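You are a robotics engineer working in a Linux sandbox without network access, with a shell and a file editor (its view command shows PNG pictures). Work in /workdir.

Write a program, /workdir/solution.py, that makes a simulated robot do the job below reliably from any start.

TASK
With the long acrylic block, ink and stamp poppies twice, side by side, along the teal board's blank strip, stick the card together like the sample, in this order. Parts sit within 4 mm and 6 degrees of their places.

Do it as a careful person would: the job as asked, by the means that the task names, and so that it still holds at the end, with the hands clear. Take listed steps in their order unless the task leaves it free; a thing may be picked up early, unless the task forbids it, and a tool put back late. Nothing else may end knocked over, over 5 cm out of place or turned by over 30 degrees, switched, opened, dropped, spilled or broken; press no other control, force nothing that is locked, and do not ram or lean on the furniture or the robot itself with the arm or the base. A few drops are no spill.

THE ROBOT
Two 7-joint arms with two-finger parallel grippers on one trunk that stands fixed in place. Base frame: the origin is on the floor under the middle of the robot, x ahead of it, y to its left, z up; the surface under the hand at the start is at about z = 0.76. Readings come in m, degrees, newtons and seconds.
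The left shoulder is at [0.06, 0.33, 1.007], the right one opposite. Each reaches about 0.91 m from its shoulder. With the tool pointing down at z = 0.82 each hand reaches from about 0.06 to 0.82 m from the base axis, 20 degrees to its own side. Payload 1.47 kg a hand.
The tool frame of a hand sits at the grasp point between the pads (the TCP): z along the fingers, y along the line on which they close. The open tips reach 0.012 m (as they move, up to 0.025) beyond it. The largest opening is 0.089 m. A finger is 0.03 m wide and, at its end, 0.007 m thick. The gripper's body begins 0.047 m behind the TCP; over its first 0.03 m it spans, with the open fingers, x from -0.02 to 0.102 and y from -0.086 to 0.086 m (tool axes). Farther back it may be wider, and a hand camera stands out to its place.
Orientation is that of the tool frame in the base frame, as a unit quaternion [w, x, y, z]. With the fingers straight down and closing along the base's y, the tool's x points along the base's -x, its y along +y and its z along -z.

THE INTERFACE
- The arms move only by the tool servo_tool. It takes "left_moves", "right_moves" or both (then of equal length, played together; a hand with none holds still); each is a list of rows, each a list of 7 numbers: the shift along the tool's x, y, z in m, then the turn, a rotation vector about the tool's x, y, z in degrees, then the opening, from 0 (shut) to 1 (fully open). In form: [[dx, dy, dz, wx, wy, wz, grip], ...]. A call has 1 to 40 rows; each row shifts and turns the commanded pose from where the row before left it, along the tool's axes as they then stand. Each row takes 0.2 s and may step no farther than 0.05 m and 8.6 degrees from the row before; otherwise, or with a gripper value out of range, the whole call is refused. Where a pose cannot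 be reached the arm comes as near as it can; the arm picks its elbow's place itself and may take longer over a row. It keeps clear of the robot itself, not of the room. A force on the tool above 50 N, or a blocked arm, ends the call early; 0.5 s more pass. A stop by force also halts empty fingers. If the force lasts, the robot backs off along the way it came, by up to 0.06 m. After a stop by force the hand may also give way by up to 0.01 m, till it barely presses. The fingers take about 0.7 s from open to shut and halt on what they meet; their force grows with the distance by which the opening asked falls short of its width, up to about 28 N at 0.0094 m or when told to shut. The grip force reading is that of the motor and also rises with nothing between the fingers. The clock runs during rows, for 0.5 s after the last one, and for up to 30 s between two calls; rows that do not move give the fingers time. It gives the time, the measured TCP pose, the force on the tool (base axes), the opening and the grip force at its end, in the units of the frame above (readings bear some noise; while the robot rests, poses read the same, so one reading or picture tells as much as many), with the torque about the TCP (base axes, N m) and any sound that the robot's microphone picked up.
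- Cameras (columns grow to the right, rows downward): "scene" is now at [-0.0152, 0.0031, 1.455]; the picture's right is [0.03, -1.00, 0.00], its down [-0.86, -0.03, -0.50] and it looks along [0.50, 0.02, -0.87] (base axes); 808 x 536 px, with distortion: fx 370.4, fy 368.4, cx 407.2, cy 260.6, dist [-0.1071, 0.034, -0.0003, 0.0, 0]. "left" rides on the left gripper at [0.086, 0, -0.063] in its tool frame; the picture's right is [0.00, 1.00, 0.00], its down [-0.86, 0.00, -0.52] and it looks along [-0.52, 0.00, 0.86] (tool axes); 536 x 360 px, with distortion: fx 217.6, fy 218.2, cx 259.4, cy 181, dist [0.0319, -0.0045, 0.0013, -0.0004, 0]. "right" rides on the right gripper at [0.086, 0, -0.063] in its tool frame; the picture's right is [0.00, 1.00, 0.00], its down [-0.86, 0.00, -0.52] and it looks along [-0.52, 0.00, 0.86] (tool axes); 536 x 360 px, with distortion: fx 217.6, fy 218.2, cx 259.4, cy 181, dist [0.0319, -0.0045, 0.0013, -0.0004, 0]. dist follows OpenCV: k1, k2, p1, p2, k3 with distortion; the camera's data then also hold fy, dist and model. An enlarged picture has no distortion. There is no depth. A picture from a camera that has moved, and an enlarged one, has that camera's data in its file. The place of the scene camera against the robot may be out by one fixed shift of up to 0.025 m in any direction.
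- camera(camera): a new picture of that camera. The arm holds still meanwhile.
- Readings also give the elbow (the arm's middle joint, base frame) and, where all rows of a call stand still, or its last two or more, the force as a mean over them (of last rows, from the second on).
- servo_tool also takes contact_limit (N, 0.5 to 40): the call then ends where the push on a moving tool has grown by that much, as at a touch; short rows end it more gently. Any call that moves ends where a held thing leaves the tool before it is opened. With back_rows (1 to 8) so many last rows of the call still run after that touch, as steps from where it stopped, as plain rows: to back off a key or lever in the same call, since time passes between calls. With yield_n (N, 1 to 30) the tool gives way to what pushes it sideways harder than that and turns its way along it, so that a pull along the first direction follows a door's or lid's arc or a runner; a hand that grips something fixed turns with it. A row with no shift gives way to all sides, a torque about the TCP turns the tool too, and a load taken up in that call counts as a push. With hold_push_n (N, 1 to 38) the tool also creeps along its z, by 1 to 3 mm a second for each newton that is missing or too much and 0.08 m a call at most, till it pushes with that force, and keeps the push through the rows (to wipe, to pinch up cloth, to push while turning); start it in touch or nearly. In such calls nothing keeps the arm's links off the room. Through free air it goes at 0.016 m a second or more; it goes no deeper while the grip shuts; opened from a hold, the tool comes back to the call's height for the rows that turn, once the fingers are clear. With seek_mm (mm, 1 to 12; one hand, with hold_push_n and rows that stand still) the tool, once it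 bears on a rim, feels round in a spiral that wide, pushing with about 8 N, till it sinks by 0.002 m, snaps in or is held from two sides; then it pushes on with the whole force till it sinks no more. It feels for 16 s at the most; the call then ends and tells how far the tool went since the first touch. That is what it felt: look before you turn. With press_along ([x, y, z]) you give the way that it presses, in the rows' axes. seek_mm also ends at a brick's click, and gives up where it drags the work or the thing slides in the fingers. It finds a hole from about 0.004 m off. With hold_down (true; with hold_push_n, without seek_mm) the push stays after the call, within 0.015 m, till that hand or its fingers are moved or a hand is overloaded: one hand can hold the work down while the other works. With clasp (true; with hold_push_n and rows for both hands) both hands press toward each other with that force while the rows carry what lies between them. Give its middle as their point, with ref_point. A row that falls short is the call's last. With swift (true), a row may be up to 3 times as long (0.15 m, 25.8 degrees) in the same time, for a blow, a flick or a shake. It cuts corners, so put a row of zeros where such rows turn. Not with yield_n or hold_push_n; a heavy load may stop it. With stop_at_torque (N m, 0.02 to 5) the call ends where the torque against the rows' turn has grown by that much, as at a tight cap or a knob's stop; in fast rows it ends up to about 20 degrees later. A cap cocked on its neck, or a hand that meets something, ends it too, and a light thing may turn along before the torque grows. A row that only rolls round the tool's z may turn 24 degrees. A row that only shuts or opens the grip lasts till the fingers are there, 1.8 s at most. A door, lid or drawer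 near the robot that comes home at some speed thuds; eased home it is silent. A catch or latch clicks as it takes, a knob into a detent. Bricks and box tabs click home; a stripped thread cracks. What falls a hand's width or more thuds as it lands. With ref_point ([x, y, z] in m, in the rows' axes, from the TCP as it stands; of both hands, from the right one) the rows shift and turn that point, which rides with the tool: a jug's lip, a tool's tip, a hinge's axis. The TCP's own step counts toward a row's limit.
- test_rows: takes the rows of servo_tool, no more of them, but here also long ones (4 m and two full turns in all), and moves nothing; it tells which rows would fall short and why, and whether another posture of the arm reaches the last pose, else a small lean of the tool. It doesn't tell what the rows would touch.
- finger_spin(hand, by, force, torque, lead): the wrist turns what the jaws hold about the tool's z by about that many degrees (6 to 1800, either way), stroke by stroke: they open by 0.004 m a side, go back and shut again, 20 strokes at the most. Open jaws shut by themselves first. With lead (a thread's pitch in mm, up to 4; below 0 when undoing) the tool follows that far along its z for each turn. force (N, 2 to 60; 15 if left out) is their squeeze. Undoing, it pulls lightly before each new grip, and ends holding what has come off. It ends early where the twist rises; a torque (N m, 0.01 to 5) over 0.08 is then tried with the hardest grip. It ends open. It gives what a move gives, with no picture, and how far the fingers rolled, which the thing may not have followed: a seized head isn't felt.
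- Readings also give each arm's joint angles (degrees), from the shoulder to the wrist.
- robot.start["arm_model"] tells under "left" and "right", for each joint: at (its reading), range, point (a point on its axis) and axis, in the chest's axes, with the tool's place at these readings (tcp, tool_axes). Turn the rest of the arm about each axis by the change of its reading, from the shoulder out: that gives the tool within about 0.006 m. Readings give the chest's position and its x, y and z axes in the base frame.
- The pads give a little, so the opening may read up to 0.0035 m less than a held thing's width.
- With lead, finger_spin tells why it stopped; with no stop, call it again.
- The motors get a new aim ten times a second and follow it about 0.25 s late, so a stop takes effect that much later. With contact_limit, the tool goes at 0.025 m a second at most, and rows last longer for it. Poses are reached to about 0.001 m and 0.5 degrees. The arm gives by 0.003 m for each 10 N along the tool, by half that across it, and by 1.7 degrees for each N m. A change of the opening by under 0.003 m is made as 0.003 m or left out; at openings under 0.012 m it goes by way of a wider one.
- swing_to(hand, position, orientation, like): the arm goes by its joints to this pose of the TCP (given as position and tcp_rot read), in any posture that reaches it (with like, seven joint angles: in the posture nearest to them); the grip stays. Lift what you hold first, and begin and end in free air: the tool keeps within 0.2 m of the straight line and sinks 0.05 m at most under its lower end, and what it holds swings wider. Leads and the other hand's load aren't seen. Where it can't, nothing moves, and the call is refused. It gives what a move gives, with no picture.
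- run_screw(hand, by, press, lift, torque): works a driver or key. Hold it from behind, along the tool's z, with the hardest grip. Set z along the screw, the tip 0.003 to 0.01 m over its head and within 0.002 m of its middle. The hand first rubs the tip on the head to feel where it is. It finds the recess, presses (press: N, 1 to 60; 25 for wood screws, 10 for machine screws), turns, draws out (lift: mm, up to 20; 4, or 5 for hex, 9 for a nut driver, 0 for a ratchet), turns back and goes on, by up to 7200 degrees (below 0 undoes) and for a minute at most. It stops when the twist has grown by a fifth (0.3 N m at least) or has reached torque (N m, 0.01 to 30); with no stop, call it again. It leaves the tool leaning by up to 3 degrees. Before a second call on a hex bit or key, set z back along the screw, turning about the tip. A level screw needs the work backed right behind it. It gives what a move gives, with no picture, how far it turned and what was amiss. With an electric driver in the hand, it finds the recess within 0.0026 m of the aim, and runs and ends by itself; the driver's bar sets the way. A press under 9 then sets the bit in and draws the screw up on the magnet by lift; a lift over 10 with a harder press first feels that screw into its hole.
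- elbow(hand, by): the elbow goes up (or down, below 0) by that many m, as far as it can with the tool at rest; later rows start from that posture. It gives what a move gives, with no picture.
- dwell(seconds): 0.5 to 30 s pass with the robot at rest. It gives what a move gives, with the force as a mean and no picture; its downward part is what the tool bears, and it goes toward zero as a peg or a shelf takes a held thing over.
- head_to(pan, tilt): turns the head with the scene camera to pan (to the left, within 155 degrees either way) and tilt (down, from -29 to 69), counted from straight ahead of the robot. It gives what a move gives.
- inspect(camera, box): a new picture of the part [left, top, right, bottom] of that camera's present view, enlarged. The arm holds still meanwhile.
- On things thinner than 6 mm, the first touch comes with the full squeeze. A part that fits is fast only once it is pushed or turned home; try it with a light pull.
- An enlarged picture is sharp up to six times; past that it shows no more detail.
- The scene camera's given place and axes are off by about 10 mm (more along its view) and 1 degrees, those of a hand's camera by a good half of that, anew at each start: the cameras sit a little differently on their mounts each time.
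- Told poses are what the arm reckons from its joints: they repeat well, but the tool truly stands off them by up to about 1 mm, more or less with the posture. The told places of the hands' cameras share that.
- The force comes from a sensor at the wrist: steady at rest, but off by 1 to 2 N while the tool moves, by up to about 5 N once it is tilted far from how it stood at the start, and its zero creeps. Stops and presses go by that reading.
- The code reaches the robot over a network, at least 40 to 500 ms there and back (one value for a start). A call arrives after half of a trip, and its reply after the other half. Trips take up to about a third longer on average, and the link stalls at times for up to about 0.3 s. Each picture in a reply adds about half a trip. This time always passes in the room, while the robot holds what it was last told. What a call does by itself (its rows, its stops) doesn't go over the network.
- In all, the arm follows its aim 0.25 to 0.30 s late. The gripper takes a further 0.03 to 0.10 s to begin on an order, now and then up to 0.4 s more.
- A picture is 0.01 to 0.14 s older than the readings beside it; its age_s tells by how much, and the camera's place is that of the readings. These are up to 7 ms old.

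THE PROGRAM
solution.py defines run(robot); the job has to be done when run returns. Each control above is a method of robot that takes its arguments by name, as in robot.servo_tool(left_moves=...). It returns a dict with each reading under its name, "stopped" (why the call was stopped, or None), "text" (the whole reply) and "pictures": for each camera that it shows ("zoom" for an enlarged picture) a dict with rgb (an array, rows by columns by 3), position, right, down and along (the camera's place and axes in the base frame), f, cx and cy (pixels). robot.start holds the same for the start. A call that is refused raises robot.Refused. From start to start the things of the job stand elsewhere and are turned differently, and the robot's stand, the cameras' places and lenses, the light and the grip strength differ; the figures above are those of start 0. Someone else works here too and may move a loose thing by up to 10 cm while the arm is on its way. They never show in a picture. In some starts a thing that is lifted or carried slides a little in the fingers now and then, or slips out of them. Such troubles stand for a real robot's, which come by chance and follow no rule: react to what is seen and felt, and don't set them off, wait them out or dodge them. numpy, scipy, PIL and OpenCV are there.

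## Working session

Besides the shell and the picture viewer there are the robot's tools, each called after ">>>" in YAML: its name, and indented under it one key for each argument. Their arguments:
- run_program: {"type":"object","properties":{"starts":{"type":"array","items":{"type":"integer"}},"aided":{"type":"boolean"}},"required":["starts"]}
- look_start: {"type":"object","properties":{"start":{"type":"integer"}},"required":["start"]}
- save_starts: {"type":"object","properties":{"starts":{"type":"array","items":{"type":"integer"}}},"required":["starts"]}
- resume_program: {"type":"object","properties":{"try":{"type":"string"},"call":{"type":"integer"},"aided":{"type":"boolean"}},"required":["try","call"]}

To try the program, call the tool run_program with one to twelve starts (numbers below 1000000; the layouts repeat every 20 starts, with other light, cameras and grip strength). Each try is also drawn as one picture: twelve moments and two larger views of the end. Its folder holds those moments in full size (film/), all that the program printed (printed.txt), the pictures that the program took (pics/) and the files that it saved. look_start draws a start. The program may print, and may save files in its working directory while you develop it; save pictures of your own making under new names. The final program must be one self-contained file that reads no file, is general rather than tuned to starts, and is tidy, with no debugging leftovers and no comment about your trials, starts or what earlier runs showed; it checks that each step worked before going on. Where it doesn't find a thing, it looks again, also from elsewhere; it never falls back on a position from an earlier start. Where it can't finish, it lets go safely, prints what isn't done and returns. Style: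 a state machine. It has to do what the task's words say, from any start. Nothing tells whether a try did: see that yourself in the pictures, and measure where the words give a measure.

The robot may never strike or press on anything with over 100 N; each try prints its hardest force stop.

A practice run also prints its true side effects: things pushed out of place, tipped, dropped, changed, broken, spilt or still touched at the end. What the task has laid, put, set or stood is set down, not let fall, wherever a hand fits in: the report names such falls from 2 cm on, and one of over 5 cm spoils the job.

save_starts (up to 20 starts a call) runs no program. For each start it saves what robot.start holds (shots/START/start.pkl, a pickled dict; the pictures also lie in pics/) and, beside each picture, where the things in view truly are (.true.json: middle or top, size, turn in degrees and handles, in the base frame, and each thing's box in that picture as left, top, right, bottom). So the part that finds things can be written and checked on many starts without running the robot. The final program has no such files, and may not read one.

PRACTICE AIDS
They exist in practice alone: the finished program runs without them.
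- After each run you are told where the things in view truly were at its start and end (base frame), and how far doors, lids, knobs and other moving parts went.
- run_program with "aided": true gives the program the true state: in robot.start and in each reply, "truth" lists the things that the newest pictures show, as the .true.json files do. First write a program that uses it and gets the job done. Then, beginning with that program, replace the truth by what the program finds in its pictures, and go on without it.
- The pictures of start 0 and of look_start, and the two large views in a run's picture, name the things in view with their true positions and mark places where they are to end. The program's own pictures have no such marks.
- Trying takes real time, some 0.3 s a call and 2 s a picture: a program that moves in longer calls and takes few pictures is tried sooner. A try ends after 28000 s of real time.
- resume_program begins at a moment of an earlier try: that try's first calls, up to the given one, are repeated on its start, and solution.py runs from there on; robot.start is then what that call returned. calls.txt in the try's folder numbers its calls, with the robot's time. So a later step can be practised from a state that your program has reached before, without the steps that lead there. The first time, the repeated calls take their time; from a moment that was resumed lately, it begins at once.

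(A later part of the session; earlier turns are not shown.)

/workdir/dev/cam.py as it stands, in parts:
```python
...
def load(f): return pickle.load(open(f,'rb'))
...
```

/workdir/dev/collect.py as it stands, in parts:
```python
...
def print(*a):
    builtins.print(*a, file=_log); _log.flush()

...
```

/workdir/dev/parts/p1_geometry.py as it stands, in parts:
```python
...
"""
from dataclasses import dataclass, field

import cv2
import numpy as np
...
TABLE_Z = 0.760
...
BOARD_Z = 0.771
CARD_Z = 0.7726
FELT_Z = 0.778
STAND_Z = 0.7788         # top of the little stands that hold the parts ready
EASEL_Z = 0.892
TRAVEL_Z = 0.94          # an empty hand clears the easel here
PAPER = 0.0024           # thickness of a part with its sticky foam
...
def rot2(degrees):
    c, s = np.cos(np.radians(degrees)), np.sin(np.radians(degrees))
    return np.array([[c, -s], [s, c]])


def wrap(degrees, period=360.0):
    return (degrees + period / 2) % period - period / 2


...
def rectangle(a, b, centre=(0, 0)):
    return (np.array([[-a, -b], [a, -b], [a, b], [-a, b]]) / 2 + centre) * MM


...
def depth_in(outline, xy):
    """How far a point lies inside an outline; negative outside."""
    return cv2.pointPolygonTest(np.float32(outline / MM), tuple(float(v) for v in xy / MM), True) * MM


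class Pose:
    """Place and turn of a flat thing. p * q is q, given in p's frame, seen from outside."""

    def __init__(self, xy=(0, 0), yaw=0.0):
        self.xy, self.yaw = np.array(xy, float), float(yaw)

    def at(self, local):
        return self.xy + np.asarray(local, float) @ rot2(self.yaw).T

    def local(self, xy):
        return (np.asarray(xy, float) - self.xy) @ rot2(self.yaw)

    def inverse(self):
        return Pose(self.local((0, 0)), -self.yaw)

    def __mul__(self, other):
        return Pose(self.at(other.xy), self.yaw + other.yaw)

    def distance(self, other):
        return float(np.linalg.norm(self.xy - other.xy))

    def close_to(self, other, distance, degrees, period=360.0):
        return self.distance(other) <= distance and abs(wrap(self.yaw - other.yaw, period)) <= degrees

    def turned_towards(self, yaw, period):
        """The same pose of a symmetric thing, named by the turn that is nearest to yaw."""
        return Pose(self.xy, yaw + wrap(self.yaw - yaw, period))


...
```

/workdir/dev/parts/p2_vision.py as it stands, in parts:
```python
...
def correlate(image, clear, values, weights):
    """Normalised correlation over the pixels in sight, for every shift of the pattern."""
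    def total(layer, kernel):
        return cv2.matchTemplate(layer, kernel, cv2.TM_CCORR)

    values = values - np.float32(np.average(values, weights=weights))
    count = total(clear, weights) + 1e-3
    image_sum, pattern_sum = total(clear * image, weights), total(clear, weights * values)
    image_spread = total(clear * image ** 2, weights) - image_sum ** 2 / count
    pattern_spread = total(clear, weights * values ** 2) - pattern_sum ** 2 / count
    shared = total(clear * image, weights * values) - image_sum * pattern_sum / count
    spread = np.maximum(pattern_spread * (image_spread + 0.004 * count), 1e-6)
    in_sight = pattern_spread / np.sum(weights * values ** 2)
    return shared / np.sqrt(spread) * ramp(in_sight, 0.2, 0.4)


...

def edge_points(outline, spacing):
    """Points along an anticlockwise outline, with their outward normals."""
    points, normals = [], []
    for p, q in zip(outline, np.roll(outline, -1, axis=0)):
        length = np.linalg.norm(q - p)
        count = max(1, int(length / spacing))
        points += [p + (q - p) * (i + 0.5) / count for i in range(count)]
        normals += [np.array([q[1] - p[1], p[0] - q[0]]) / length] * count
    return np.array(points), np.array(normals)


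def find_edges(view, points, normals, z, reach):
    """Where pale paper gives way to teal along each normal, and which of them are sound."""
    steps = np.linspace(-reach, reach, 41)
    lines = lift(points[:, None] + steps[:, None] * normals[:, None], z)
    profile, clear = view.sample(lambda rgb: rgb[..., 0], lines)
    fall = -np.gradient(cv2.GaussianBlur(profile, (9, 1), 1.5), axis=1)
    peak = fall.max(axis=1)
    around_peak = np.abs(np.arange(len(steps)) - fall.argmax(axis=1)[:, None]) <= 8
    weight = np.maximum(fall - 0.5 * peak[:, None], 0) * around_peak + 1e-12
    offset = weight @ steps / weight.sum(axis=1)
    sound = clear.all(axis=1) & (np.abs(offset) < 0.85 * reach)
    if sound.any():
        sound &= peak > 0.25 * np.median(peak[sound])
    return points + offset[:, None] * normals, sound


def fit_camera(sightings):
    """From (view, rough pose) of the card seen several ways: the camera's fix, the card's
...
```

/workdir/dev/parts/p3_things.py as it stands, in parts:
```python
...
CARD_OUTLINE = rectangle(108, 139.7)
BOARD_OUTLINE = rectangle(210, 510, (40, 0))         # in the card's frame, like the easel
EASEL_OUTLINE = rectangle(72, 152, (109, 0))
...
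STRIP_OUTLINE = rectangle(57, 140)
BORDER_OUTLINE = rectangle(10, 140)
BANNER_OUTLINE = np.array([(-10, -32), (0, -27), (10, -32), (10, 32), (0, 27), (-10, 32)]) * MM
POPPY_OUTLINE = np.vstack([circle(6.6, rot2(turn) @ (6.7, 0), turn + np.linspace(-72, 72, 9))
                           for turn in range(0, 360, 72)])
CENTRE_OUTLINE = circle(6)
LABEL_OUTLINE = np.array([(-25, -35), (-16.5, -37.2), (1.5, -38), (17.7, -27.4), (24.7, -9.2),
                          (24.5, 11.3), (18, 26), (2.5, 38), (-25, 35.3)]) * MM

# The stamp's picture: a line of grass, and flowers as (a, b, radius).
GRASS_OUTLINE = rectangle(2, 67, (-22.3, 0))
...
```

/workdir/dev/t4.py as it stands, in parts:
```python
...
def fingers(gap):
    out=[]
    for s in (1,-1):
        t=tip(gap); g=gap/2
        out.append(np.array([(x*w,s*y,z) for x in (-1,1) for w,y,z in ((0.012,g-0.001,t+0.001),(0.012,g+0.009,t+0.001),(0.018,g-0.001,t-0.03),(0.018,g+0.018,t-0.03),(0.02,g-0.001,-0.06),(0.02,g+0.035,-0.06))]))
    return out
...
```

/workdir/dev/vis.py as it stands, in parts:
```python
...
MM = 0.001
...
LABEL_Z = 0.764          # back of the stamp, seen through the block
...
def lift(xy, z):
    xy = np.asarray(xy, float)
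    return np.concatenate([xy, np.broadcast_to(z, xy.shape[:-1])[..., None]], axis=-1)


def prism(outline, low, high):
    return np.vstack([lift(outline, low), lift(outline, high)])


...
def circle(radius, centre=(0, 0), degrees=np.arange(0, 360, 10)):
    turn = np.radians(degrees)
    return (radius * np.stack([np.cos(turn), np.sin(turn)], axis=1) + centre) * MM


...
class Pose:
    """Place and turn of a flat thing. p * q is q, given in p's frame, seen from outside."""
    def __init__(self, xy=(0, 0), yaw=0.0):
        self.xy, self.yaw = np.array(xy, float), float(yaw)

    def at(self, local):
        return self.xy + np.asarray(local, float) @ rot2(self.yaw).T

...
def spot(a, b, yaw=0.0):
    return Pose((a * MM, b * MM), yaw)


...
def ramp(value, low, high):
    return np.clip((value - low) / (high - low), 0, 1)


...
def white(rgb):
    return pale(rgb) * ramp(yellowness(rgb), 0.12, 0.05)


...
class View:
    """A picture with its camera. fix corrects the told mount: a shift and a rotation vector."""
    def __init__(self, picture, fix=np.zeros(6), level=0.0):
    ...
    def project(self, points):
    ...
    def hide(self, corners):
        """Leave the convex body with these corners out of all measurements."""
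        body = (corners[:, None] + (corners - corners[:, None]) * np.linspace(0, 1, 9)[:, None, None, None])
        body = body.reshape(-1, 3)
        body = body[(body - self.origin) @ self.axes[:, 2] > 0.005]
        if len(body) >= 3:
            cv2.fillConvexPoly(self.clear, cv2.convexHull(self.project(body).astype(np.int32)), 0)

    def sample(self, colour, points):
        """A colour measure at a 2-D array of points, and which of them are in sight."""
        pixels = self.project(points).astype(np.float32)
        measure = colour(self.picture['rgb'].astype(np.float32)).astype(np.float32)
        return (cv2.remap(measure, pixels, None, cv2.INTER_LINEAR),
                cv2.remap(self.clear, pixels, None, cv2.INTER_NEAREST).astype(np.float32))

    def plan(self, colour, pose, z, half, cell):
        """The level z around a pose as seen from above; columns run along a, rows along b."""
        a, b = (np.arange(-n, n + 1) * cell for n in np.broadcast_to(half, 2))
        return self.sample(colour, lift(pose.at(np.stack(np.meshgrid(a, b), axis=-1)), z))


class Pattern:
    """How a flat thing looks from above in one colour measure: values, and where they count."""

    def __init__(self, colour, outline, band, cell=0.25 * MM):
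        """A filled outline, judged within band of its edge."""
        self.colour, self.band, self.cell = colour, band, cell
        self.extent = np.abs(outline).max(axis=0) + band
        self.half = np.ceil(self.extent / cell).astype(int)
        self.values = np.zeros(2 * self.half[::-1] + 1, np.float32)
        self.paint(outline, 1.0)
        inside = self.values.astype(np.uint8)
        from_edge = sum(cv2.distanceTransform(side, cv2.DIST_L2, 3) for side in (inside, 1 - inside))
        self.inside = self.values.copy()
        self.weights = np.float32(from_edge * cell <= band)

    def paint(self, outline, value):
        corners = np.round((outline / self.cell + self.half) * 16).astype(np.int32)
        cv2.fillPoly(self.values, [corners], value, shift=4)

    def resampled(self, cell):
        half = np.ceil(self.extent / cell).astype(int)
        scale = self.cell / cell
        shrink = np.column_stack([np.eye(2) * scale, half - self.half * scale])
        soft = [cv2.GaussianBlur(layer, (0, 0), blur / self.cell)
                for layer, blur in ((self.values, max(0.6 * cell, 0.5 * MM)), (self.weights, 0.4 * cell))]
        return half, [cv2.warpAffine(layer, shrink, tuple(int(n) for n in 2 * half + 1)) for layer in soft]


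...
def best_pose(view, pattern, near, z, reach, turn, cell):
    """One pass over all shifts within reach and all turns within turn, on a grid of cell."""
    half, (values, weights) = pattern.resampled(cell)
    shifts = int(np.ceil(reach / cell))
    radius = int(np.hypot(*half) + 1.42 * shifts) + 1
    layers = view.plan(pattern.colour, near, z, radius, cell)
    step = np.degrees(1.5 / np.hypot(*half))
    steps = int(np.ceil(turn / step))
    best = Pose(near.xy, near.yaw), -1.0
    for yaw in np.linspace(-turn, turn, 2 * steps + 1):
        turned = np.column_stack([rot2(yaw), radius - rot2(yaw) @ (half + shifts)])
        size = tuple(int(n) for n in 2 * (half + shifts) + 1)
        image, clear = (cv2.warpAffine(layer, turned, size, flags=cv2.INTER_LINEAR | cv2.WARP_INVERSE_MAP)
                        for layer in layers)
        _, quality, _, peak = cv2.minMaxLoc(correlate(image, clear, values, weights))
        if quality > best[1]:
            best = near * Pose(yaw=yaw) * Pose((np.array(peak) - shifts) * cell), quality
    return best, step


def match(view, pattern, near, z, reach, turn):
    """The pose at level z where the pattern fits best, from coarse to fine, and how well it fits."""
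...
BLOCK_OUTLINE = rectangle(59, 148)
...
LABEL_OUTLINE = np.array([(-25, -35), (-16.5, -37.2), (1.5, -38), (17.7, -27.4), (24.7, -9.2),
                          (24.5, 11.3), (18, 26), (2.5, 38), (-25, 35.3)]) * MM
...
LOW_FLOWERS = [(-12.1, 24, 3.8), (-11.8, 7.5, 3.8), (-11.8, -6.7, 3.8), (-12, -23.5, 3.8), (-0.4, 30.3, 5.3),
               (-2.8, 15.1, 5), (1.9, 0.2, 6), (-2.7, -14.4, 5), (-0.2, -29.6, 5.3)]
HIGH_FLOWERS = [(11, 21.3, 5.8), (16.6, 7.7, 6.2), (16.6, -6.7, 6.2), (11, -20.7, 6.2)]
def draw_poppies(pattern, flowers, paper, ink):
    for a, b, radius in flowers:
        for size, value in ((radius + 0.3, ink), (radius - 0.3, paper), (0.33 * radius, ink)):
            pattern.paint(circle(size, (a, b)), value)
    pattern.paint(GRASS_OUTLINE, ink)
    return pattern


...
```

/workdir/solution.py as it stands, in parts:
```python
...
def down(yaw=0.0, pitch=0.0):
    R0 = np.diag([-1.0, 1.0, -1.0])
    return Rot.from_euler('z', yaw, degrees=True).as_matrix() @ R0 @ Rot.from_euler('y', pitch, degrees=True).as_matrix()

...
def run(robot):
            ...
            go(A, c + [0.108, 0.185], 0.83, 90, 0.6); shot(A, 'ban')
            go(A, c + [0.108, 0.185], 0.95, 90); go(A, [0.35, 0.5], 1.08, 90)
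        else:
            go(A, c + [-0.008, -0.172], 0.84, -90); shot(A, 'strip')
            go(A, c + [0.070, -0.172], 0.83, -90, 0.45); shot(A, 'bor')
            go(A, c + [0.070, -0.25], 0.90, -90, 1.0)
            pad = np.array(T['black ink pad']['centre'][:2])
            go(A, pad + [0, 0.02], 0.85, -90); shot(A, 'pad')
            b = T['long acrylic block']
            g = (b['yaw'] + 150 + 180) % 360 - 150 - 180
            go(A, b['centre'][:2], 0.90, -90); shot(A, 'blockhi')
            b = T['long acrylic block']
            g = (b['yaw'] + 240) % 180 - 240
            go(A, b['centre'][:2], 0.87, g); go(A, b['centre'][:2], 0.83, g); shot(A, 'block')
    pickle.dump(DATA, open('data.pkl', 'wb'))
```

View /tmp/a.png

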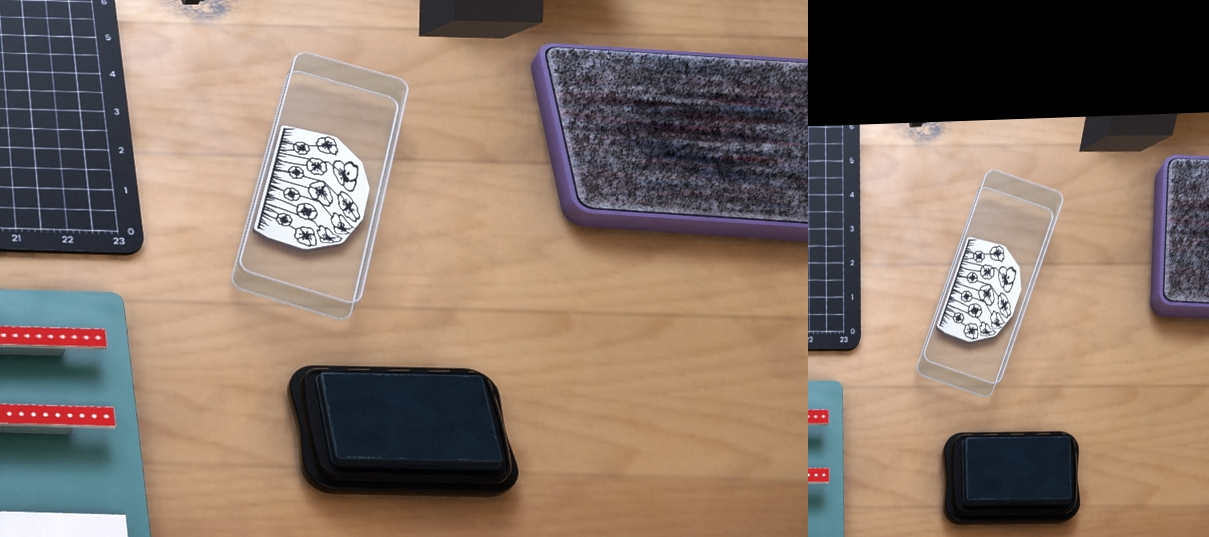

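```bash
cd /workdir/dev; python3 - <<'E'
s=open('parts/p2_vision.py').read()
s=s.replace('''    def sample(self, colour, points):
        """A colour measure at a 2-D array of points, and which of them are in sight."""
        pixels = self.project(points).astype(np.float32)
        measure = colour(self.picture['rgb'].astype(np.float32)).astype(np.float32)
''','''    def sample(self, colour, points, blur=0.0):
        """A colour measure at a 2-D array of points, and which of them are in sight."""
        pixels = self.project(points).astype(np.float32)
        measure = colour(self.picture['rgb'].astype(np.float32)).astype(np.float32)
        if blur:
            distance = np.linalg.norm(points.mean(axis=(0, 1)) - self.origin)
            measure = cv2.GaussianBlur(measure, (0, 0), blur * self.focal[0] / distance)
''')
s=s.replace('''    def plan(self, colour, pose, z, half, cell):''','''    def plan(self, colour, pose, z, half, cell, blur=0.0):''')
s=s.replace('''np.meshgrid(a, b), axis=-1)), z))''','''np.meshgrid(a, b), axis=-1)), z), blur)''')
s=s.replace('''    def __init__(self, colour, outline, band, cell=0.25 * MM):
        """A filled outline, judged within band of its edge."""
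        self.colour, self.band, self.cell = colour, band, cell
''','''    def __init__(self, colour, outline, band, cell=0.25 * MM, blur=0.5 * MM):
        """A filled outline, judged within band of its edge."""
        self.colour, self.band, self.cell, self.blur = colour, band, cell, blur
''')
s=s.replace('''    def resampled(self, cell):''','''    def resampled(self, cell, blur):''')
s=s.replace('''        soft = [cv2.GaussianBlur(layer, (0, 0), blur / self.cell)
                for layer, blur in ((self.values, max(0.6 * cell, 0.5 * MM)), (self.weights, 0.4 * cell))]
''','''        soft = [cv2.GaussianBlur(self.values, (0, 0), blur / self.cell),
                cv2.GaussianBlur(self.weights, (0, 0), 0.4 / scale)]
''')
s=s.replace('''    half, (values, weights) = pattern.resampled(cell)
''','''    blur = max(0.6 * cell, pattern.blur)
    half, (values, weights) = pattern.resampled(cell, blur)
''')
s=s.replace("view.plan(pattern.colour, near, z, radius, cell)","view.plan(pattern.colour, near, z, radius, cell, 0.8 * blur)")
open('parts/p2_vision.py','w').write(s)
E
cat parts/p1_geometry.py parts/p2_vision.py parts/p3_things.py > vis.py; sed -i 's/ramp(in_sight, 0.2, 0.4)/ramp(in_sight, 0.6, 0.8)/' vis.py
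cat > t3.py <<'E'
from t_vis import *
def lab(ink,high,band,blur,col=brightness,paper=1.0):
    p=Pattern(col,LABEL_OUTLINE,band*MM,0.4*MM,blur*MM); p.weights=np.maximum(p.weights,p.inside); p.values*=paper
    return draw_poppies(p,LOW_FLOWERS+high,paper,ink)
H=[(11.5,14.3,6.5),(16.5,-4,5.5),(15.7,-17.7,5),(10.8,-26.7,4.5)]
def combo(rgb):
    c=cv2.morphologyEx(rgb,cv2.MORPH_CLOSE,np.ones((9,9)))
    return white(c)*ramp(c.max(-1),70,130)*rgb[...,2]/(c[...,2]+1)
V={'b.5':lab(-1,H,4,.5),'b1':lab(-1,H,4,1),'b1 noH':lab(-1,[],4,1),'b1.5':lab(-1,H,4,1.5),'b1 real':lab(-1,HIGH_FLOWERS,4,1),'b1-2':lab(-2,H,4,1),'combo':lab(0,H,4,1,combo),'combo-.5':lab(-.5,H,4,1,combo),'comboreal':lab(-.3,HIGH_FLOWERS,4,1,combo)}
out={}
for f in sorted(glob.glob('../runs/0*/data.pkl')):
    D=pickle.load(open(f,'rb')); c=Pose(D['c'])
    t=[t for t in D['block']['truth'] if 'long acr' in t['name']][0]; true=Pose(t['centre'][:2],t['yaw']+90)
    for k,p in V.items():
        v=View(D['blockhi']['pic'],D['fix']['r'])
        a,q=match(v,p,true*spot(30,20,77),LABEL_Z,0.13,180)
        v.hide(prism(true.at(BLOCK_OUTLINE),0.76,0.78))
        b,q2=match(v,p,true*spot(30,20,77),LABEL_Z,0.13,180)
        out.setdefault(k,[]).append([a.distance(true)*1000,q,q2])
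for k,p in V.items():
    v=View(pickle.load(open('../runs/002_start0/z_block.pkl','rb')))
    a,q=match(v,p,Pose((0.5,-0.3)),LABEL_Z,0.2,180); v.hide(prism(a.at(BLOCK_OUTLINE),0.76,0.78)); b,q2=match(v,p,Pose((0.5,-0.3)),LABEL_Z,0.2,180)
    out[k].append([a.distance(Pose((0.48,-0.28)))*1000,q,q2])
for k,v in out.items(): print(k.ljust(9),*np.array(v).T)
E
python3 t3.py
```

```text
b.5       [0.69 1.32 0.93 1.13 1.19 2.3  4.84] [0.67 0.66 0.66 0.69 0.68 0.66 0.51] [0.39 0.41 0.49 0.38 0.44 0.48 0.47]
b1        [0.69 1.32 0.93 1.13 1.19 2.2  4.84] [0.75 0.74 0.74 0.77 0.77 0.72 0.63] [0.47 0.5  0.59 0.47 0.53 0.59 0.58]
b1 noH    [  0.69   1.32 154.73   1.13   1.19   2.2    5.04] [0.7  0.69 0.67 0.72 0.7  0.66 0.6 ] [0.5  0.56 0.67 0.51 0.56 0.61 0.61]
b1.5      [0.69 1.32 0.93 1.13 1.19 2.2  4.65] [0.79 0.79 0.77 0.79 0.81 0.74 0.7 ] [0.52 0.58 0.64 0.53 0.59 0.66 0.65]
b1 real   [0.69 1.32 0.93 1.13 1.19 2.2  5.39] [0.68 0.67 0.66 0.69 0.69 0.65 0.56] [0.47 0.49 0.58 0.42 0.55 0.58 0.56]
b1-2      [0.69 1.32 1.07 1.13 1.19 2.2  4.84] [0.71 0.7  0.71 0.72 0.73 0.71 0.57] [0.44 0.47 0.51 0.43 0.51 0.54 0.51]
combo     [ 53.64  57.57  57.81  63.35  15.66 165.08 111.4 ] [0.6  0.59 0.6  0.52 0.52 0.59 0.59] [0.49 0.5  0.53 0.5  0.36 0.59 0.51]
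combo-.5  [ 54.09  58.21  58.24  63.06  15.35 165.14 111.93] [0.57 0.57 0.56 0.51 0.51 0.57 0.6 ] [0.49 0.53 0.54 0.49 0.35 0.57 0.5 ]
comboreal [ 53.7   57.81  57.78  63.05  15.53 165.86 111.72] [0.58 0.58 0.57 0.51 0.49 0.6  0.58] [0.51 0.51 0.52 0.5  0.37 0.6  0.52]
```

```bash
cd /workdir/dev; cat > t6.py <<'E'
from t_vis import *
H=[(11.5,14.3,6.5),(16.5,-4,5.5),(15.7,-17.7,5),(10.8,-26.7,4.5)]
def combo(rgb):
    c=cv2.morphologyEx(rgb,cv2.MORPH_CLOSE,np.ones((9,9)))
    return white(c)*ramp(c.max(-1),70,130)*rgb[...,2]/(c[...,2]+1)
p=Pattern(brightness,LABEL_OUTLINE,4*MM,0.4*MM,1*MM); p.weights=np.maximum(p.weights,p.inside); draw_poppies(p,LOW_FLOWERS+H,1,-1)
ims=[]
for f in sorted(glob.glob('../runs/0*/data.pkl'))[2::3]:
    D=pickle.load(open(f,'rb'))
    t=[t for t in D['block']['truth'] if 'long acr' in t['name']][0]; true=Pose(t['centre'][:2],t['yaw']+90)
    v=View(D['blockhi']['pic'],D['fix']['r']); v.hide(prism(true.at(BLOCK_OUTLINE),0.76,0.78))
    b,q2=match(v,p,true*spot(30,20,77),LABEL_Z,0.13,180)
    im=v.picture['rgb'].copy(); cv2.polylines(im,[v.project(lift(b.at(LABEL_OUTLINE),LABEL_Z)).astype(np.int32)],True,(255,0,0))
    m=np.dstack([combo(v.picture['rgb'].astype(np.float32))*255]*3).astype(np.uint8)
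    t=np.dstack([cv2.resize(p.resampled(.0004,.001)[1][0],(260,360))*128+128]*3).clip(0,255).astype(np.uint8)
    ims.append(np.hstack([im,m,t]))
cv2.imwrite('/tmp/a.png',np.vstack(ims)[:,:,::-1])
E
python3 t6.py
```

```text
(no output)
```

View /tmp/a.png

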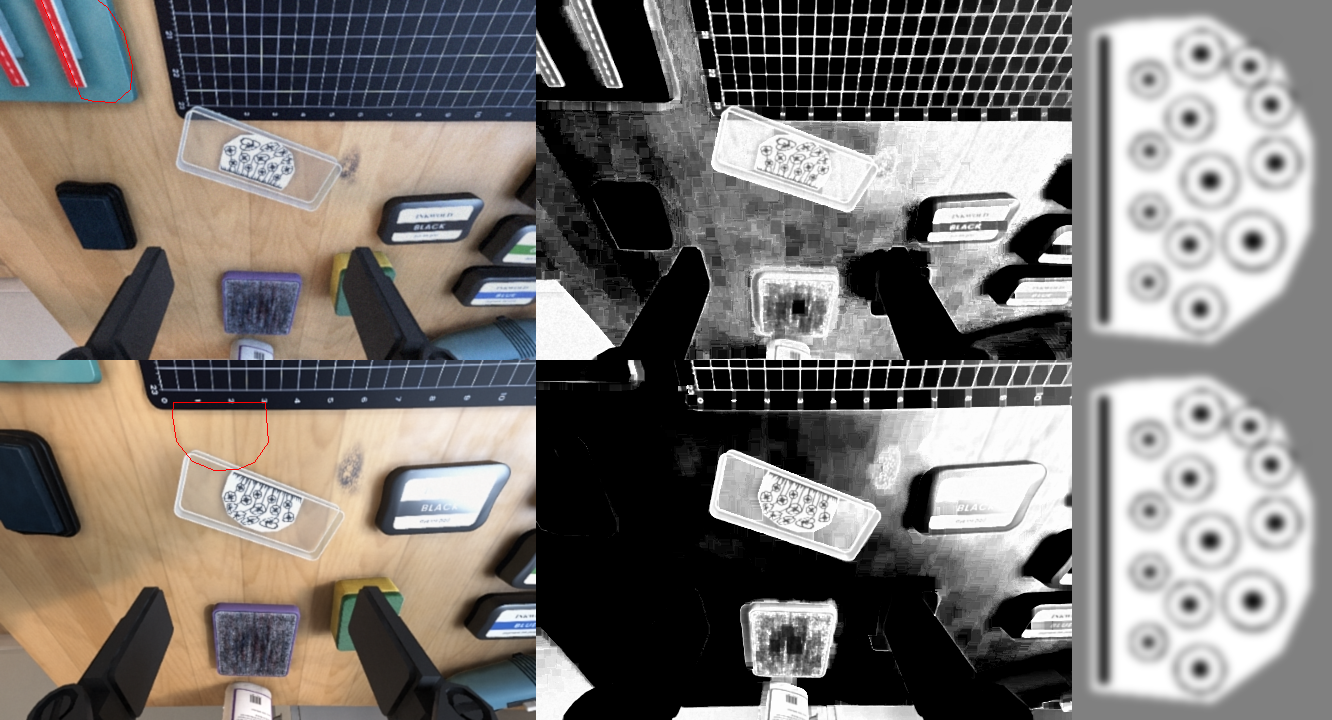

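```bash
cd /workdir/dev; python3 - <<'E'
s=open('t3.py').read()
a=s.index('def lab'); b=s.index('out={}')
s=s[:a]+'''H=[(11.5,14.3,6.5),(16.5,-4,5.5),(15.7,-17.7,5),(10.8,-26.7,4.5)]
def lab(out,ring,heart,grass,blur,col=brightness,band=3,r=0.33):
    p=Pattern(col,LABEL_OUTLINE,band*MM,0.4*MM,blur*MM); p.weights=np.maximum(p.weights,p.inside); p.values=p.values*(1-out)+out
    for a,b,radius in LOW_FLOWERS+H:
        for size,value in ((radius+0.3,ring),(radius-0.3,1),(r*radius,heart)): p.paint(circle(size,(a,b)),value)
    p.paint(GRASS_OUTLINE,grass); return p
def hp(rgb):
    g=np.log(rgb[...,2]+20); return 2*(g-cv2.GaussianBlur(g,(0,0),6))
V={'A':lab(0,-1,-1,0,.8),'B':lab(.3,-1,-1,0,.8),'C':lab(.3,-1,-1,0,.8,r=.4),'D':lab(.5,-.5,-1,0,.8,r=.4),'E':lab(.3,-1,-1,.5,.8,r=.4),'F':lab(.3,-1,-1,-.5,.8,r=.4),'G':lab(.3,-1,-1,0,.8,hp,r=.4),'H':lab(.3,-1,-1,0,1.1,r=.4)}
'''+s[b:]
open('t3.py','w').write(s)
E
python3 t3.py
```

```text
A         [0.84 1.22 0.97 1.01 1.2  2.19 4.64] [0.72 0.71 0.7  0.74 0.72 0.69 0.59] [0.34 0.36 0.41 0.34 0.33 0.38 0.37]
B         [0.84 1.42 0.97 1.1  1.29 2.17 4.71] [0.7  0.68 0.69 0.71 0.71 0.69 0.55] [0.3  0.26 0.33 0.29 0.3  0.32 0.29]
C         [0.84 1.42 0.97 1.1  1.2  2.17 4.71] [0.71 0.7  0.71 0.73 0.73 0.71 0.56] [0.27 0.21 0.27 0.26 0.3  0.25 0.25]
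D         [0.84 1.42 0.77 1.1  1.29 2.17 4.71] [0.69 0.68 0.7  0.71 0.71 0.7  0.53] [0.24 0.19 0.24 0.23 0.29 0.24 0.24]
E         [0.84 1.42 0.97 1.1  1.2  2.17 4.64] [0.67 0.66 0.67 0.68 0.68 0.66 0.53] [0.26 0.23 0.25 0.25 0.26 0.25 0.24]
F         [0.84 1.42 0.77 1.1  1.29 2.19 4.91] [0.73 0.71 0.73 0.74 0.74 0.73 0.56] [0.31 0.31 0.35 0.31 0.34 0.37 0.33]
G         [0.84 1.07 0.97 1.1  1.2  2.19 4.71] [0.73 0.72 0.73 0.73 0.73 0.69 0.52] [0.32 0.27 0.3  0.28 0.3  0.28 0.28]
H         [0.84 1.42 0.97 1.1  1.2  2.19 4.63] [0.76 0.75 0.76 0.78 0.78 0.75 0.61] [0.31 0.25 0.29 0.3  0.34 0.28 0.28]
```

```bash
cd /workdir; grep -h "gap" runs/004_start0/printed.txt | sed -E 's/ q \[[^]]*\]//; s/ T \[[^]]*\]//' | cut -c1-170 | head -40; sed -n '/def run/,$p' runs/004_start0/solution.py | head -70
```

```text
probe strip t 9.9 p [0.2873, -0.112, 0.8064] F [-0.4, 0.0, 0.7] gap 0.0 gf 22.0 stop stopped in row 9 (right hand): the force on the tool changed by as much as 
probe board t 17.7 p [0.336, -0.1122, 0.796] F [0.1, 0.1, 0.5] gap 0.0 gf 22.3 stop stopped in row 9 (right hand): the force on the tool changed by as much as 
probe border t 25.2 p [0.3658, -0.112, 0.8063] F [-0.1, 0.2, 0.5] gap 0.0 gf 21.8 stop stopped in row 8 (right hand): the force on the tool changed by as much as 
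probe card t 34.0 p [0.2951, 0.0602, 0.7977] F [-0.1, 0.2, 0.5] gap 0.0 gf 21.5 stop stopped in row 9 (right hand): the force on the tool changed by as much as 
at strip t 42.1 p [0.2876, -0.1124, 0.8007] F [-0.1, 0.1, 0.2] gap 0.0692 gf 0.1 stop 
shut t 43.7 p [0.2871, -0.1123, 0.8007] F [-2.0, 0.1, 0.6] gap 0.0572 gf 9.9 stop 
lift t 45.3 p [0.2879, -0.1122, 0.8304] F [-0.2, 0.1, -0.1] gap 0.0572 gf 10.4 stop 
over t 52.2 p [0.3075, 0.0596, 0.7998] F [-0.1, 0.2, 0.2] gap 0.0572 gf 9.8 stop 
touch t 54.4 p [0.3082, 0.06, 0.7952] F [0.0, -0.1, 0.6] gap 0.0572 gf 9.6 stop stopped in row 7 (right hand): the force on the tool changed by as much as 
open t 56.0 p [0.3083, 0.0601, 0.7952] F [0.0, 0.0, 0.2] gap 0.0616 gf 0.1 stop 
lift t 57.4 p [0.3078, 0.0598, 0.8148] F [0.0, 0.1, 0.0] gap 0.0616 gf 0.1 stop 
touch t 61.4 p [0.3086, 0.0602, 0.8] F [-0.1, -0.1, 0.4] gap 0.0 gf 22.1 stop stopped in row 7 (right hand): the force on the tool changed by as much as 
push t 63.4 p [0.3088, 0.0604, 0.7998] F [-2.3, -3.8, 9.2] gap 0.0 gf 21.6 stop 
at b1 t 73.2 p [0.3652, -0.1127, 0.804] F [0.1, 0.1, 0.0] gap 0.022 gf 0.0 stop 
shut t 74.8 p [0.3651, -0.1126, 0.8041] F [0.0, 0.2, -0.1] gap 0.01 gf 17.6 stop 
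lift t 76.4 p [0.3654, -0.1128, 0.8341] F [0.2, 0.0, 0.1] gap 0.01 gf 18.2 stop 
over t 83.5 p [0.2741, 0.0602, 0.805] F [0.0, 0.1, 0.0] gap 0.01 gf 18.3 stop 
touch t 85.6 p [0.274, 0.0603, 0.8008] F [-0.1, 0.0, 0.6] gap 0.01 gf 18.6 stop stopped in row 7 (right hand): the force on the tool changed by as much as 
open t 87.2 p [0.274, 0.0604, 0.801] F [-0.2, 0.3, 0.4] gap 0.0152 gf 0.0 stop 
lift t 88.6 p [0.2749, 0.0598, 0.8209] F [0.1, 0.3, 0.1] gap 0.0152 gf 0.1 stop 
touch t 92.7 p [0.2744, 0.0608, 0.8002] F [0.1, 0.2, 0.3] gap 0.0 gf 21.9 stop stopped in row 7 (right hand): the force on the tool changed by as much as 
push t 94.6 p [0.2745, 0.0609, 0.7999] F [-1.9, -4.0, 9.4] gap 0.0 gf 22.1 stop 
at b2 t 104.7 p [0.4062, -0.1118, 0.803] F [0.0, 0.2, 0.1] gap 0.022 gf 0.1 stop 
shut t 106.4 p [0.4066, -0.1122, 0.8031] F [0.1, 0.0, 0.0] gap 0.01 gf 18.3 stop 
lift t 108.0 p [0.4063, -0.112, 0.8334] F [0.0, 0.1, 0.0] gap 0.01 gf 18.2 stop 
over t 115.8 p [0.3424, 0.0597, 0.8046] F [-0.1, -0.7, 0.5] gap 0.002 gf 3.5 stop 
touch t 117.2 p [0.3426, 0.0598, 0.8031] F [-0.2, -1.0, 0.7] gap 0.002 gf 3.4 stop stopped in row 3 (right hand): the force on the tool changed by as much as 
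open t 118.8 p [0.3427, 0.0598, 0.8034] F [-0.2, -1.0, 0.7] gap 0.0148 gf 0.1 stop 
lift t 120.2 p [0.3425, 0.0595, 0.8239] F [-0.4, -1.0, 0.3] gap 0.0152 gf 0.5 stop 
touch t 122.8 p [0.342, 0.0586, 0.8072] F [-1.2, -2.9, 1.8] gap 0.0096 gf 27.5 stop stopped in row 2 (right hand): the force on the tool changed by as much as 
push t 124.8 p [0.3431, 0.0601, 0.8033] F [-2.3, -5.0, 10.5] gap 0.002 gf 24.0 stop 
at ban t 140.3 p [0.4064, 0.2163, 0.8176] F [-3.5, -1.9, 9.4] gap 0.0331 gf 3.2 stop stopped in row 2 (left hand): the force on the tool passed its limit at 52 
shut t 142.4 p [0.4066, 0.2179, 0.8194] F [-6.5, 2.3, 16.7] gap 0.0175 gf 14.8 stop 
lift t 143.6 p [0.4068, 0.217, 0.8343] F [0.2, -0.1, -0.5] gap 0.0112 gf 0.0 stop stopped in row 3 (left hand): the held thing left the tool; the commanded p
over t 151.0 p [0.2557, 0.0911, 0.8048] F [0.4, 0.3, -0.6] gap 0.0164 gf 0.0 stop 
touch t 153.8 p [0.2553, 0.0919, 0.7978] F [0.4, 0.0, 0.5] gap 0.0164 gf 0.0 stop stopped in row 9 (left hand): the force on the tool changed by as much as w
open t 155.3 p [0.2554, 0.0914, 0.7988] F [-0.8, 0.4, 2.2] gap 0.0252 gf 0.1 stop 
lift t 156.8 p [0.2555, 0.0916, 0.8178] F [0.2, 0.2, -0.4] gap 0.0252 gf 0.0 stop 
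touch t 161.2 p [0.255, 0.092, 0.797] F [0.4, -0.1, 0.1] gap 0.0 gf 21.9 stop stopped in row 7 (left hand): the force on the tool changed by as much as w
push t 163.2 p [0.2551, 0.0917, 0.7966] F [-2.4, 3.7, 10.6] gap 0.0 gf 21.8 stop 
def run(robot):
    L, R = Arm(robot, 'left'), Arm(robot, 'right')
    turn_to(R, [0.287, -0.112, 0.86], 0, -90, 0.0)
    probe(R, [0.287, -0.112], 0.781, -90, 'strip')
    probe(R, [0.335, -0.112], 0.771, -90, 'board')
    probe(R, [0.365, -0.112], 0.781, -90, 'border')
    probe(R, [0.295, 0.06], 0.773, -90, 'card')
    c = np.array([0.295, 0.06])
    carry(robot, R, 'blank', [0.287, -0.112], c + [0.0135, 0], 0.057, -90, 0.779, 'strip', 0.773, [0])
    carry(robot, R, 'border', [0.365, -0.112], c + [-0.0205, 0], 0.010, -90, 0.779, 'b1', 0.775, [0])
    carry(robot, R, 'border', [0.407, -0.112], c + [0.0475, 0], 0.010, -90, 0.779, 'b2', 0.775, [0])
    R.go([0.3, -0.25, 0.9])
    turn_to(L, [0.403, 0.22, 0.9], 0, 90, 0.3)
    carry(robot, L, 'banner', [0.403, 0.22], c + [-0.04, 0.032], 0.020, 90, 0.779, 'ban', 0.775, [0])
    carry(robot, L, 'red paper', [0.343, 0.258], c + [-0.04, -0.021], 0.025, 90, 0.779, 'red', 0.775, [0])
    carry(robot, L, 'orange', [0.343, 0.186], c + [-0.04, -0.052], 0.025, 90, 0.779, 'ora', 0.775, [0])
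    carry(robot, L, 'centre', [0.279, 0.258], c + [-0.04, -0.021], 0.012, 90, 0.7795, 'c1', 0.777, [0])
    carry(robot, L, 'centre', [0.279, 0.186], c + [-0.04, -0.052], 0.012, 90, 0.7795, 'c2', 0.777, [0])
    L.go([0.3, 0.28, 0.9])
    r = robot.inspect(camera='scene', box=[315, 255, 450, 345]); save('end', r['pictures']['zoom'])
```

```bash
cd /workdir/dev/parts; python3 - <<'E'
s=open('p3_things.py').read()
a=s.index('# The stamp\'s picture')
s=s[:a]+'''FELT_OUTLINE = rectangle(47, 75)

# The stamp's picture is a line of grass under flowers, given as (a, b, radius).
# The upper flowers are drawn differently on the stamp's label.
GRASS_OUTLINE = rectangle(2, 67, (-22.3, 0))
LOW_FLOWERS = [(-12.1, 24, 3.8), (-11.8, 7.5, 3.8), (-11.8, -6.7, 3.8), (-12, -23.5, 3.8), (-0.4, 30.3, 5.3),
               (-2.8, 15.1, 5), (1.9, 0.2, 6), (-2.7, -14.4, 5), (-0.2, -29.6, 5.3)]
PRINT_FLOWERS = LOW_FLOWERS + [(11, 21.3, 5.8), (16.6, 7.7, 6.2), (16.6, -6.7, 6.2), (11, -20.7, 6.2)]
LABEL_FLOWERS = LOW_FLOWERS + [(11.5, 14.3, 6.5), (16.5, -4, 5.5), (15.7, -17.7, 5), (10.8, -26.7, 4.5)]
PRINT_PLACES = [spot(0, 33.5), spot(0, -33.5)]       # in the strip's frame


def draw_poppies(pattern, flowers, paper, ink):
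    for a, b, radius in flowers:
        for size, value in ((radius + 0.3, ink), (radius - 0.3, paper), (0.4 * radius, ink)):
            pattern.paint(circle(size, (a, b)), value)
    pattern.paint(GRASS_OUTLINE, (paper + ink) / 2)
    return pattern


def label_pattern():
    pattern = Pattern(brightness, LABEL_OUTLINE, 3 * MM, 0.3 * MM, blur=1 * MM, least=0.45)
    pattern.weights, pattern.values = np.maximum(pattern.weights, pattern.inside), 0.3 + 0.7 * pattern.inside
    return draw_poppies(pattern, LABEL_FLOWERS, 1.0, -1.0)


def print_pattern():
    pattern = Pattern(inked, rectangle(48, 66), 3 * MM, 0.3 * MM, blur=0.8 * MM, least=0.4)
    pattern.weights, pattern.values = pattern.inside, np.zeros_like(pattern.values)
    return draw_poppies(pattern, PRINT_FLOWERS, 0.0, 1.0)


def photo_pattern(view, outline, pose, z):
    """The ink marks within an outline, just as they look in this view."""
    pattern = Pattern(inked, 0.95 * outline, 4 * MM, blur=0.7 * MM, least=0.55)
    pattern.values, clear = view.plan(inked, pose, z, pattern.half, pattern.cell)
    pattern.weights = pattern.inside * clear
    return pattern


@dataclass(eq=False)
class Thing:
    """Something flat that a hand has to find."""
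    name: str
    hand: 'Hand'
    pattern: Pattern
    outline: np.ndarray
    symmetry: float              # it looks the same again after this turn; 0 if it is round
    pose: Pose                   # where it was last seen or is expected
    base: float                  # the height that it rests at
    face: float = PAPER          # how far above its base the pattern lies
    place: Pose = None           # where the sample has it, in the card's frame
    place_z: float = CARD_Z
    press_spots: tuple = ((0, 0),)
    stand: Pose = None           # where it lay ready, in the card's frame
    held: Pose = None            # while in the fingers: its pose in the hand's frame ...
    hang: float = 0.0            # ... and how far its base hangs under the TCP
    pressed: bool = False
    picks: int = 0

    @property
    def width(self):
        return np.ptp(self.outline[:, 0])

    def find_in(self, view, near, base, reach, turn):
        """Its pose in a view, if it lies within reach and turn of near, and the quality of the match."""
        pose, quality = match(view, self.pattern, near, base + self.face, reach, min(turn, self.symmetry / 2))
        if quality < self.pattern.least:
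            return None, quality
        return pose.turned_towards(near.yaw, self.symmetry or 360), quality

    def grips(self):
        """Poses of the hand, in this thing's frame, from which the fingers close across its width."""
        yaw = 90 * self.hand.sign
        if self.symmetry >= 180:
            half = np.ptp(self.outline[:, 1]) / 2 / MM - 6
            return [spot(0, b, yaw) for b in np.arange(-(half // 5), half // 5 + 1) * 5]
        middle = Pose(((self.outline[:, 0].max() + self.outline[:, 0].min()) / 2, 0), yaw)
        return [Pose(yaw=turn) * middle for turn in np.arange(-2, 3) * (self.symmetry or 36)]


def card_parts(card, left, right):
    """The parts in the order of assembly: where they lie ready, and where the sample has them."""
    def part(name, hand, colour, outline, symmetry, stand, place, **details):
        return Thing(name, hand, Pattern(colour, outline, 3 * MM), outline, symmetry, card * stand, STAND_Z,
                     place=place, stand=stand, **details)

    along_border = ((0, 0), (0, 50), (0, -50))
    return [
        part('stamped strip', right, white, STRIP_OUTLINE, 360, spot(-8, -172), spot(13.5, 0),
             press_spots=((0, 0), (14, 48), (-14, 48), (-14, -48), (14, -48))),
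        part('lower border', right, red, BORDER_OUTLINE, 180, spot(70, -172), spot(-20.5, 0), press_spots=along_border),
        part('upper border', right, red, BORDER_OUTLINE, 180, spot(112, -172), spot(47.5, 0), press_spots=along_border),
        part('orange poppy', left, orange, POPPY_OUTLINE, 72, spot(48, 126), spot(-40, -52)),
        part('red poppy', left, red, POPPY_OUTLINE, 72, spot(48, 198), spot(-40, -21)),
        part('banner', left, green, BANNER_OUTLINE, 180, spot(108, 160), spot(-40, 32),
             press_spots=((0, 0), (0, 16), (0, -16))),
        part("orange poppy's centre", left, black, CENTRE_OUTLINE, 0, spot(-16, 126), spot(-40, -52),
             place_z=CARD_Z + PAPER),
        part("red poppy's centre", left, black, CENTRE_OUTLINE, 0, spot(-16, 198), spot(-40, -21),
             place_z=CARD_Z + PAPER),
    ]


'''
s=s.replace("(-25, 35.3)]) * MM\n\nFELT","(-25, 35.3)]) * MM\nFELT")
open('p3_things.py','w').write(s)
s=open('p2_vision.py').read()
s=s.replace('''blur=0.5 * MM):
        """A filled outline, judged within band of its edge."""
        self.colour, self.band, self.cell, self.blur = colour, band, cell, blur
''','''blur=0.5 * MM, least=0.6):
        """A filled outline, judged within band of its edge; a match must reach the quality least."""
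        self.colour, self.band, self.cell, self.blur, self.least = colour, band, cell, blur, least
''')
open('p2_vision.py','w').write(s)
s=open('p1_geometry.py').read()
s=s.replace("from dataclasses import dataclass, field\n","from dataclasses import dataclass\nfrom enum import Enum, auto\n")
s=s.replace('''class Pose:
''','''def edge_points(outline, spacing):
    """Points along an anticlockwise outline, with their outward normals."""
    points, normals = [], []
    for p, q in zip(outline, np.roll(outline, -1, axis=0)):
        length = np.linalg.norm(q - p)
        if length > 0:
            count = max(1, int(length / spacing))
            points += [p + (q - p) * (i + 0.5) / count for i in range(count)]
            normals += [np.array([q[1] - p[1], p[0] - q[0]]) / length] * count
    return np.array(points), np.array(normals)


def clearance(outline, others):
    """The least gap between an outline and others; negative where they overlap."""
    points = np.vstack([outline, edge_points(outline, 2 * MM)[0]])
    return min((-depth_in(other, point) for other in others for point in points), default=1.0)


class Pose:
''',1)
open('p1_geometry.py','w').write(s)
s=open('p2_vision.py').read()
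a=s.index('def edge_points'); b=s.index('def find_edges')
open('p2_vision.py','w').write(s[:a]+s[b:])
E
cat > p4_hand.py <<'E'
# ---------------------------------------------------------------- the hands

OPEN = 0.0888
GOOD_POSTURE = [25, -45, -50, 125, -35, 90, -110]
CAMERA_OUTLINE = rectangle(40, 50, (-82, 0))         # in the hand's frame


class Setback(Exception):
    """A step did not work out; the job recovers and tries it again."""


def tip_reach(opening):
    """How far the fingertips stand beyond the TCP: they swing on links 55 mm long."""
    return 0.055 * np.sqrt(1 - (0.6448 - (OPEN - opening) / 0.11) ** 2) - 0.029


def downward(yaw):
    return Rotation.from_euler('yz', (180, yaw), degrees=True)


class Hand:
    """An arm with its fingers pointing down. In the hand's flat frame they close along
    the second axis, and the camera rides on the negative side of the first."""

    def __init__(self, robot, side):
        self.robot, self.side = robot, side
        self.sign = 1 if side == 'left' else -1
        self.reading = robot.start
        self.fix, self.level = np.zeros(6), 0.0      # corrections of its camera and its heights
        self.card = None                             # the card's pose as this hand sees it
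        self.opening, self.yaw = float(self.read('finger_gap')), 0.0
        self.follow()

    def read(self, name):
        return np.array(self.reading[f'{self.side}_{name}'], float)

    @property
    def position(self):
        return self.read('position') - (0, 0, self.level)

    @property
    def rotation(self):
        return Rotation.from_quat(np.roll(self.read('tcp_rot'), -1))

    @property
    def pose(self):
        x, y, _ = self.rotation.apply((-1, 0, 0))
        return Pose(self.position[:2], np.degrees(np.arctan2(y, x))).turned_towards(self.yaw, 360)

    @property
    def holding(self):
        return self.read('grasp_force') > 3 and self.read('finger_gap') > max(self.opening, 4 * MM)

    def follow(self):
        """Take the measured pose as the commanded one, as the robot does after a stop."""
        self.aim, self.axes, self.yaw = self.position, self.rotation, self.pose.yaw

    def row_to(self, aim, axes):
        back = self.axes.inv()
        row = [*back.apply(aim - self.aim), *(back * axes).as_rotvec(degrees=True), min(self.opening / OPEN, 1.0)]
        self.aim, self.axes = aim, axes
        return [float(value) for value in row]

    def send(self, rows, **options):
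        """Play rows; True if they ended at a touch that was asked for."""
        self.reading = self.robot.servo_tool(**{f'{self.side}_moves': rows}, **options)
        stopped = self.reading['stopped']
        if not stopped and np.linalg.norm(self.position - self.aim) < 0.015:
            return False
        self.follow()
        if 'contact_limit' in options and stopped and 'changed by' in stopped:
            return True
        raise Setback(stopped or f'the {self.side} arm fell short')

    def move(self, *waypoints, step=0.03, **options):
        """Go in straight lines through (pose, height) waypoints."""
        for pose, z in waypoints:
            shift, turn = lift(pose.xy, z) - self.aim, pose.yaw - self.yaw
            count = int(max(1, np.ceil(np.linalg.norm(shift) / step), np.ceil(abs(turn) / 7)))
            for first in range(0, count, 20):
                rows = []
                for _ in range(min(20, count - first)):
                    self.yaw += turn / count
                    rows.append(self.row_to(self.aim + shift / count, downward(self.yaw)))
                self.yaw -= turn / count * len(rows) / 2
                if self.send(rows, **options):
                    return True
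                self.yaw += turn / count * len(rows) / 2
        return False

    def shift(self, by, **options):
        """Move without turning."""
        count = int(max(1, np.ceil(np.linalg.norm(by) / 0.03)))
        return self.send([self.row_to(self.aim + np.asarray(by) / count, self.axes) for _ in range(count)], **options)

    def rise_to(self, z):
        if self.aim[2] < z - MM:
            self.shift((0, 0, z - self.aim[2]))

    def set_opening(self, opening):
        self.opening = min(opening, OPEN)
        self.shift((0, 0, 0))

    def fly(self, pose, z, opening=None):
        """Go to a pose over the top of everything, unless it is close by."""
        close_by = self.pose.close_to(pose, 0.02, 20)
        cruise = max(z, self.aim[2], 0 if close_by else TRAVEL_Z)
        self.rise_to(min(cruise, max(z, TRAVEL_Z)))
        self.opening = self.opening if opening is None else min(opening, OPEN)
        self.move((pose, max(z, min(cruise, TRAVEL_Z))), (pose, z), step=0.04)

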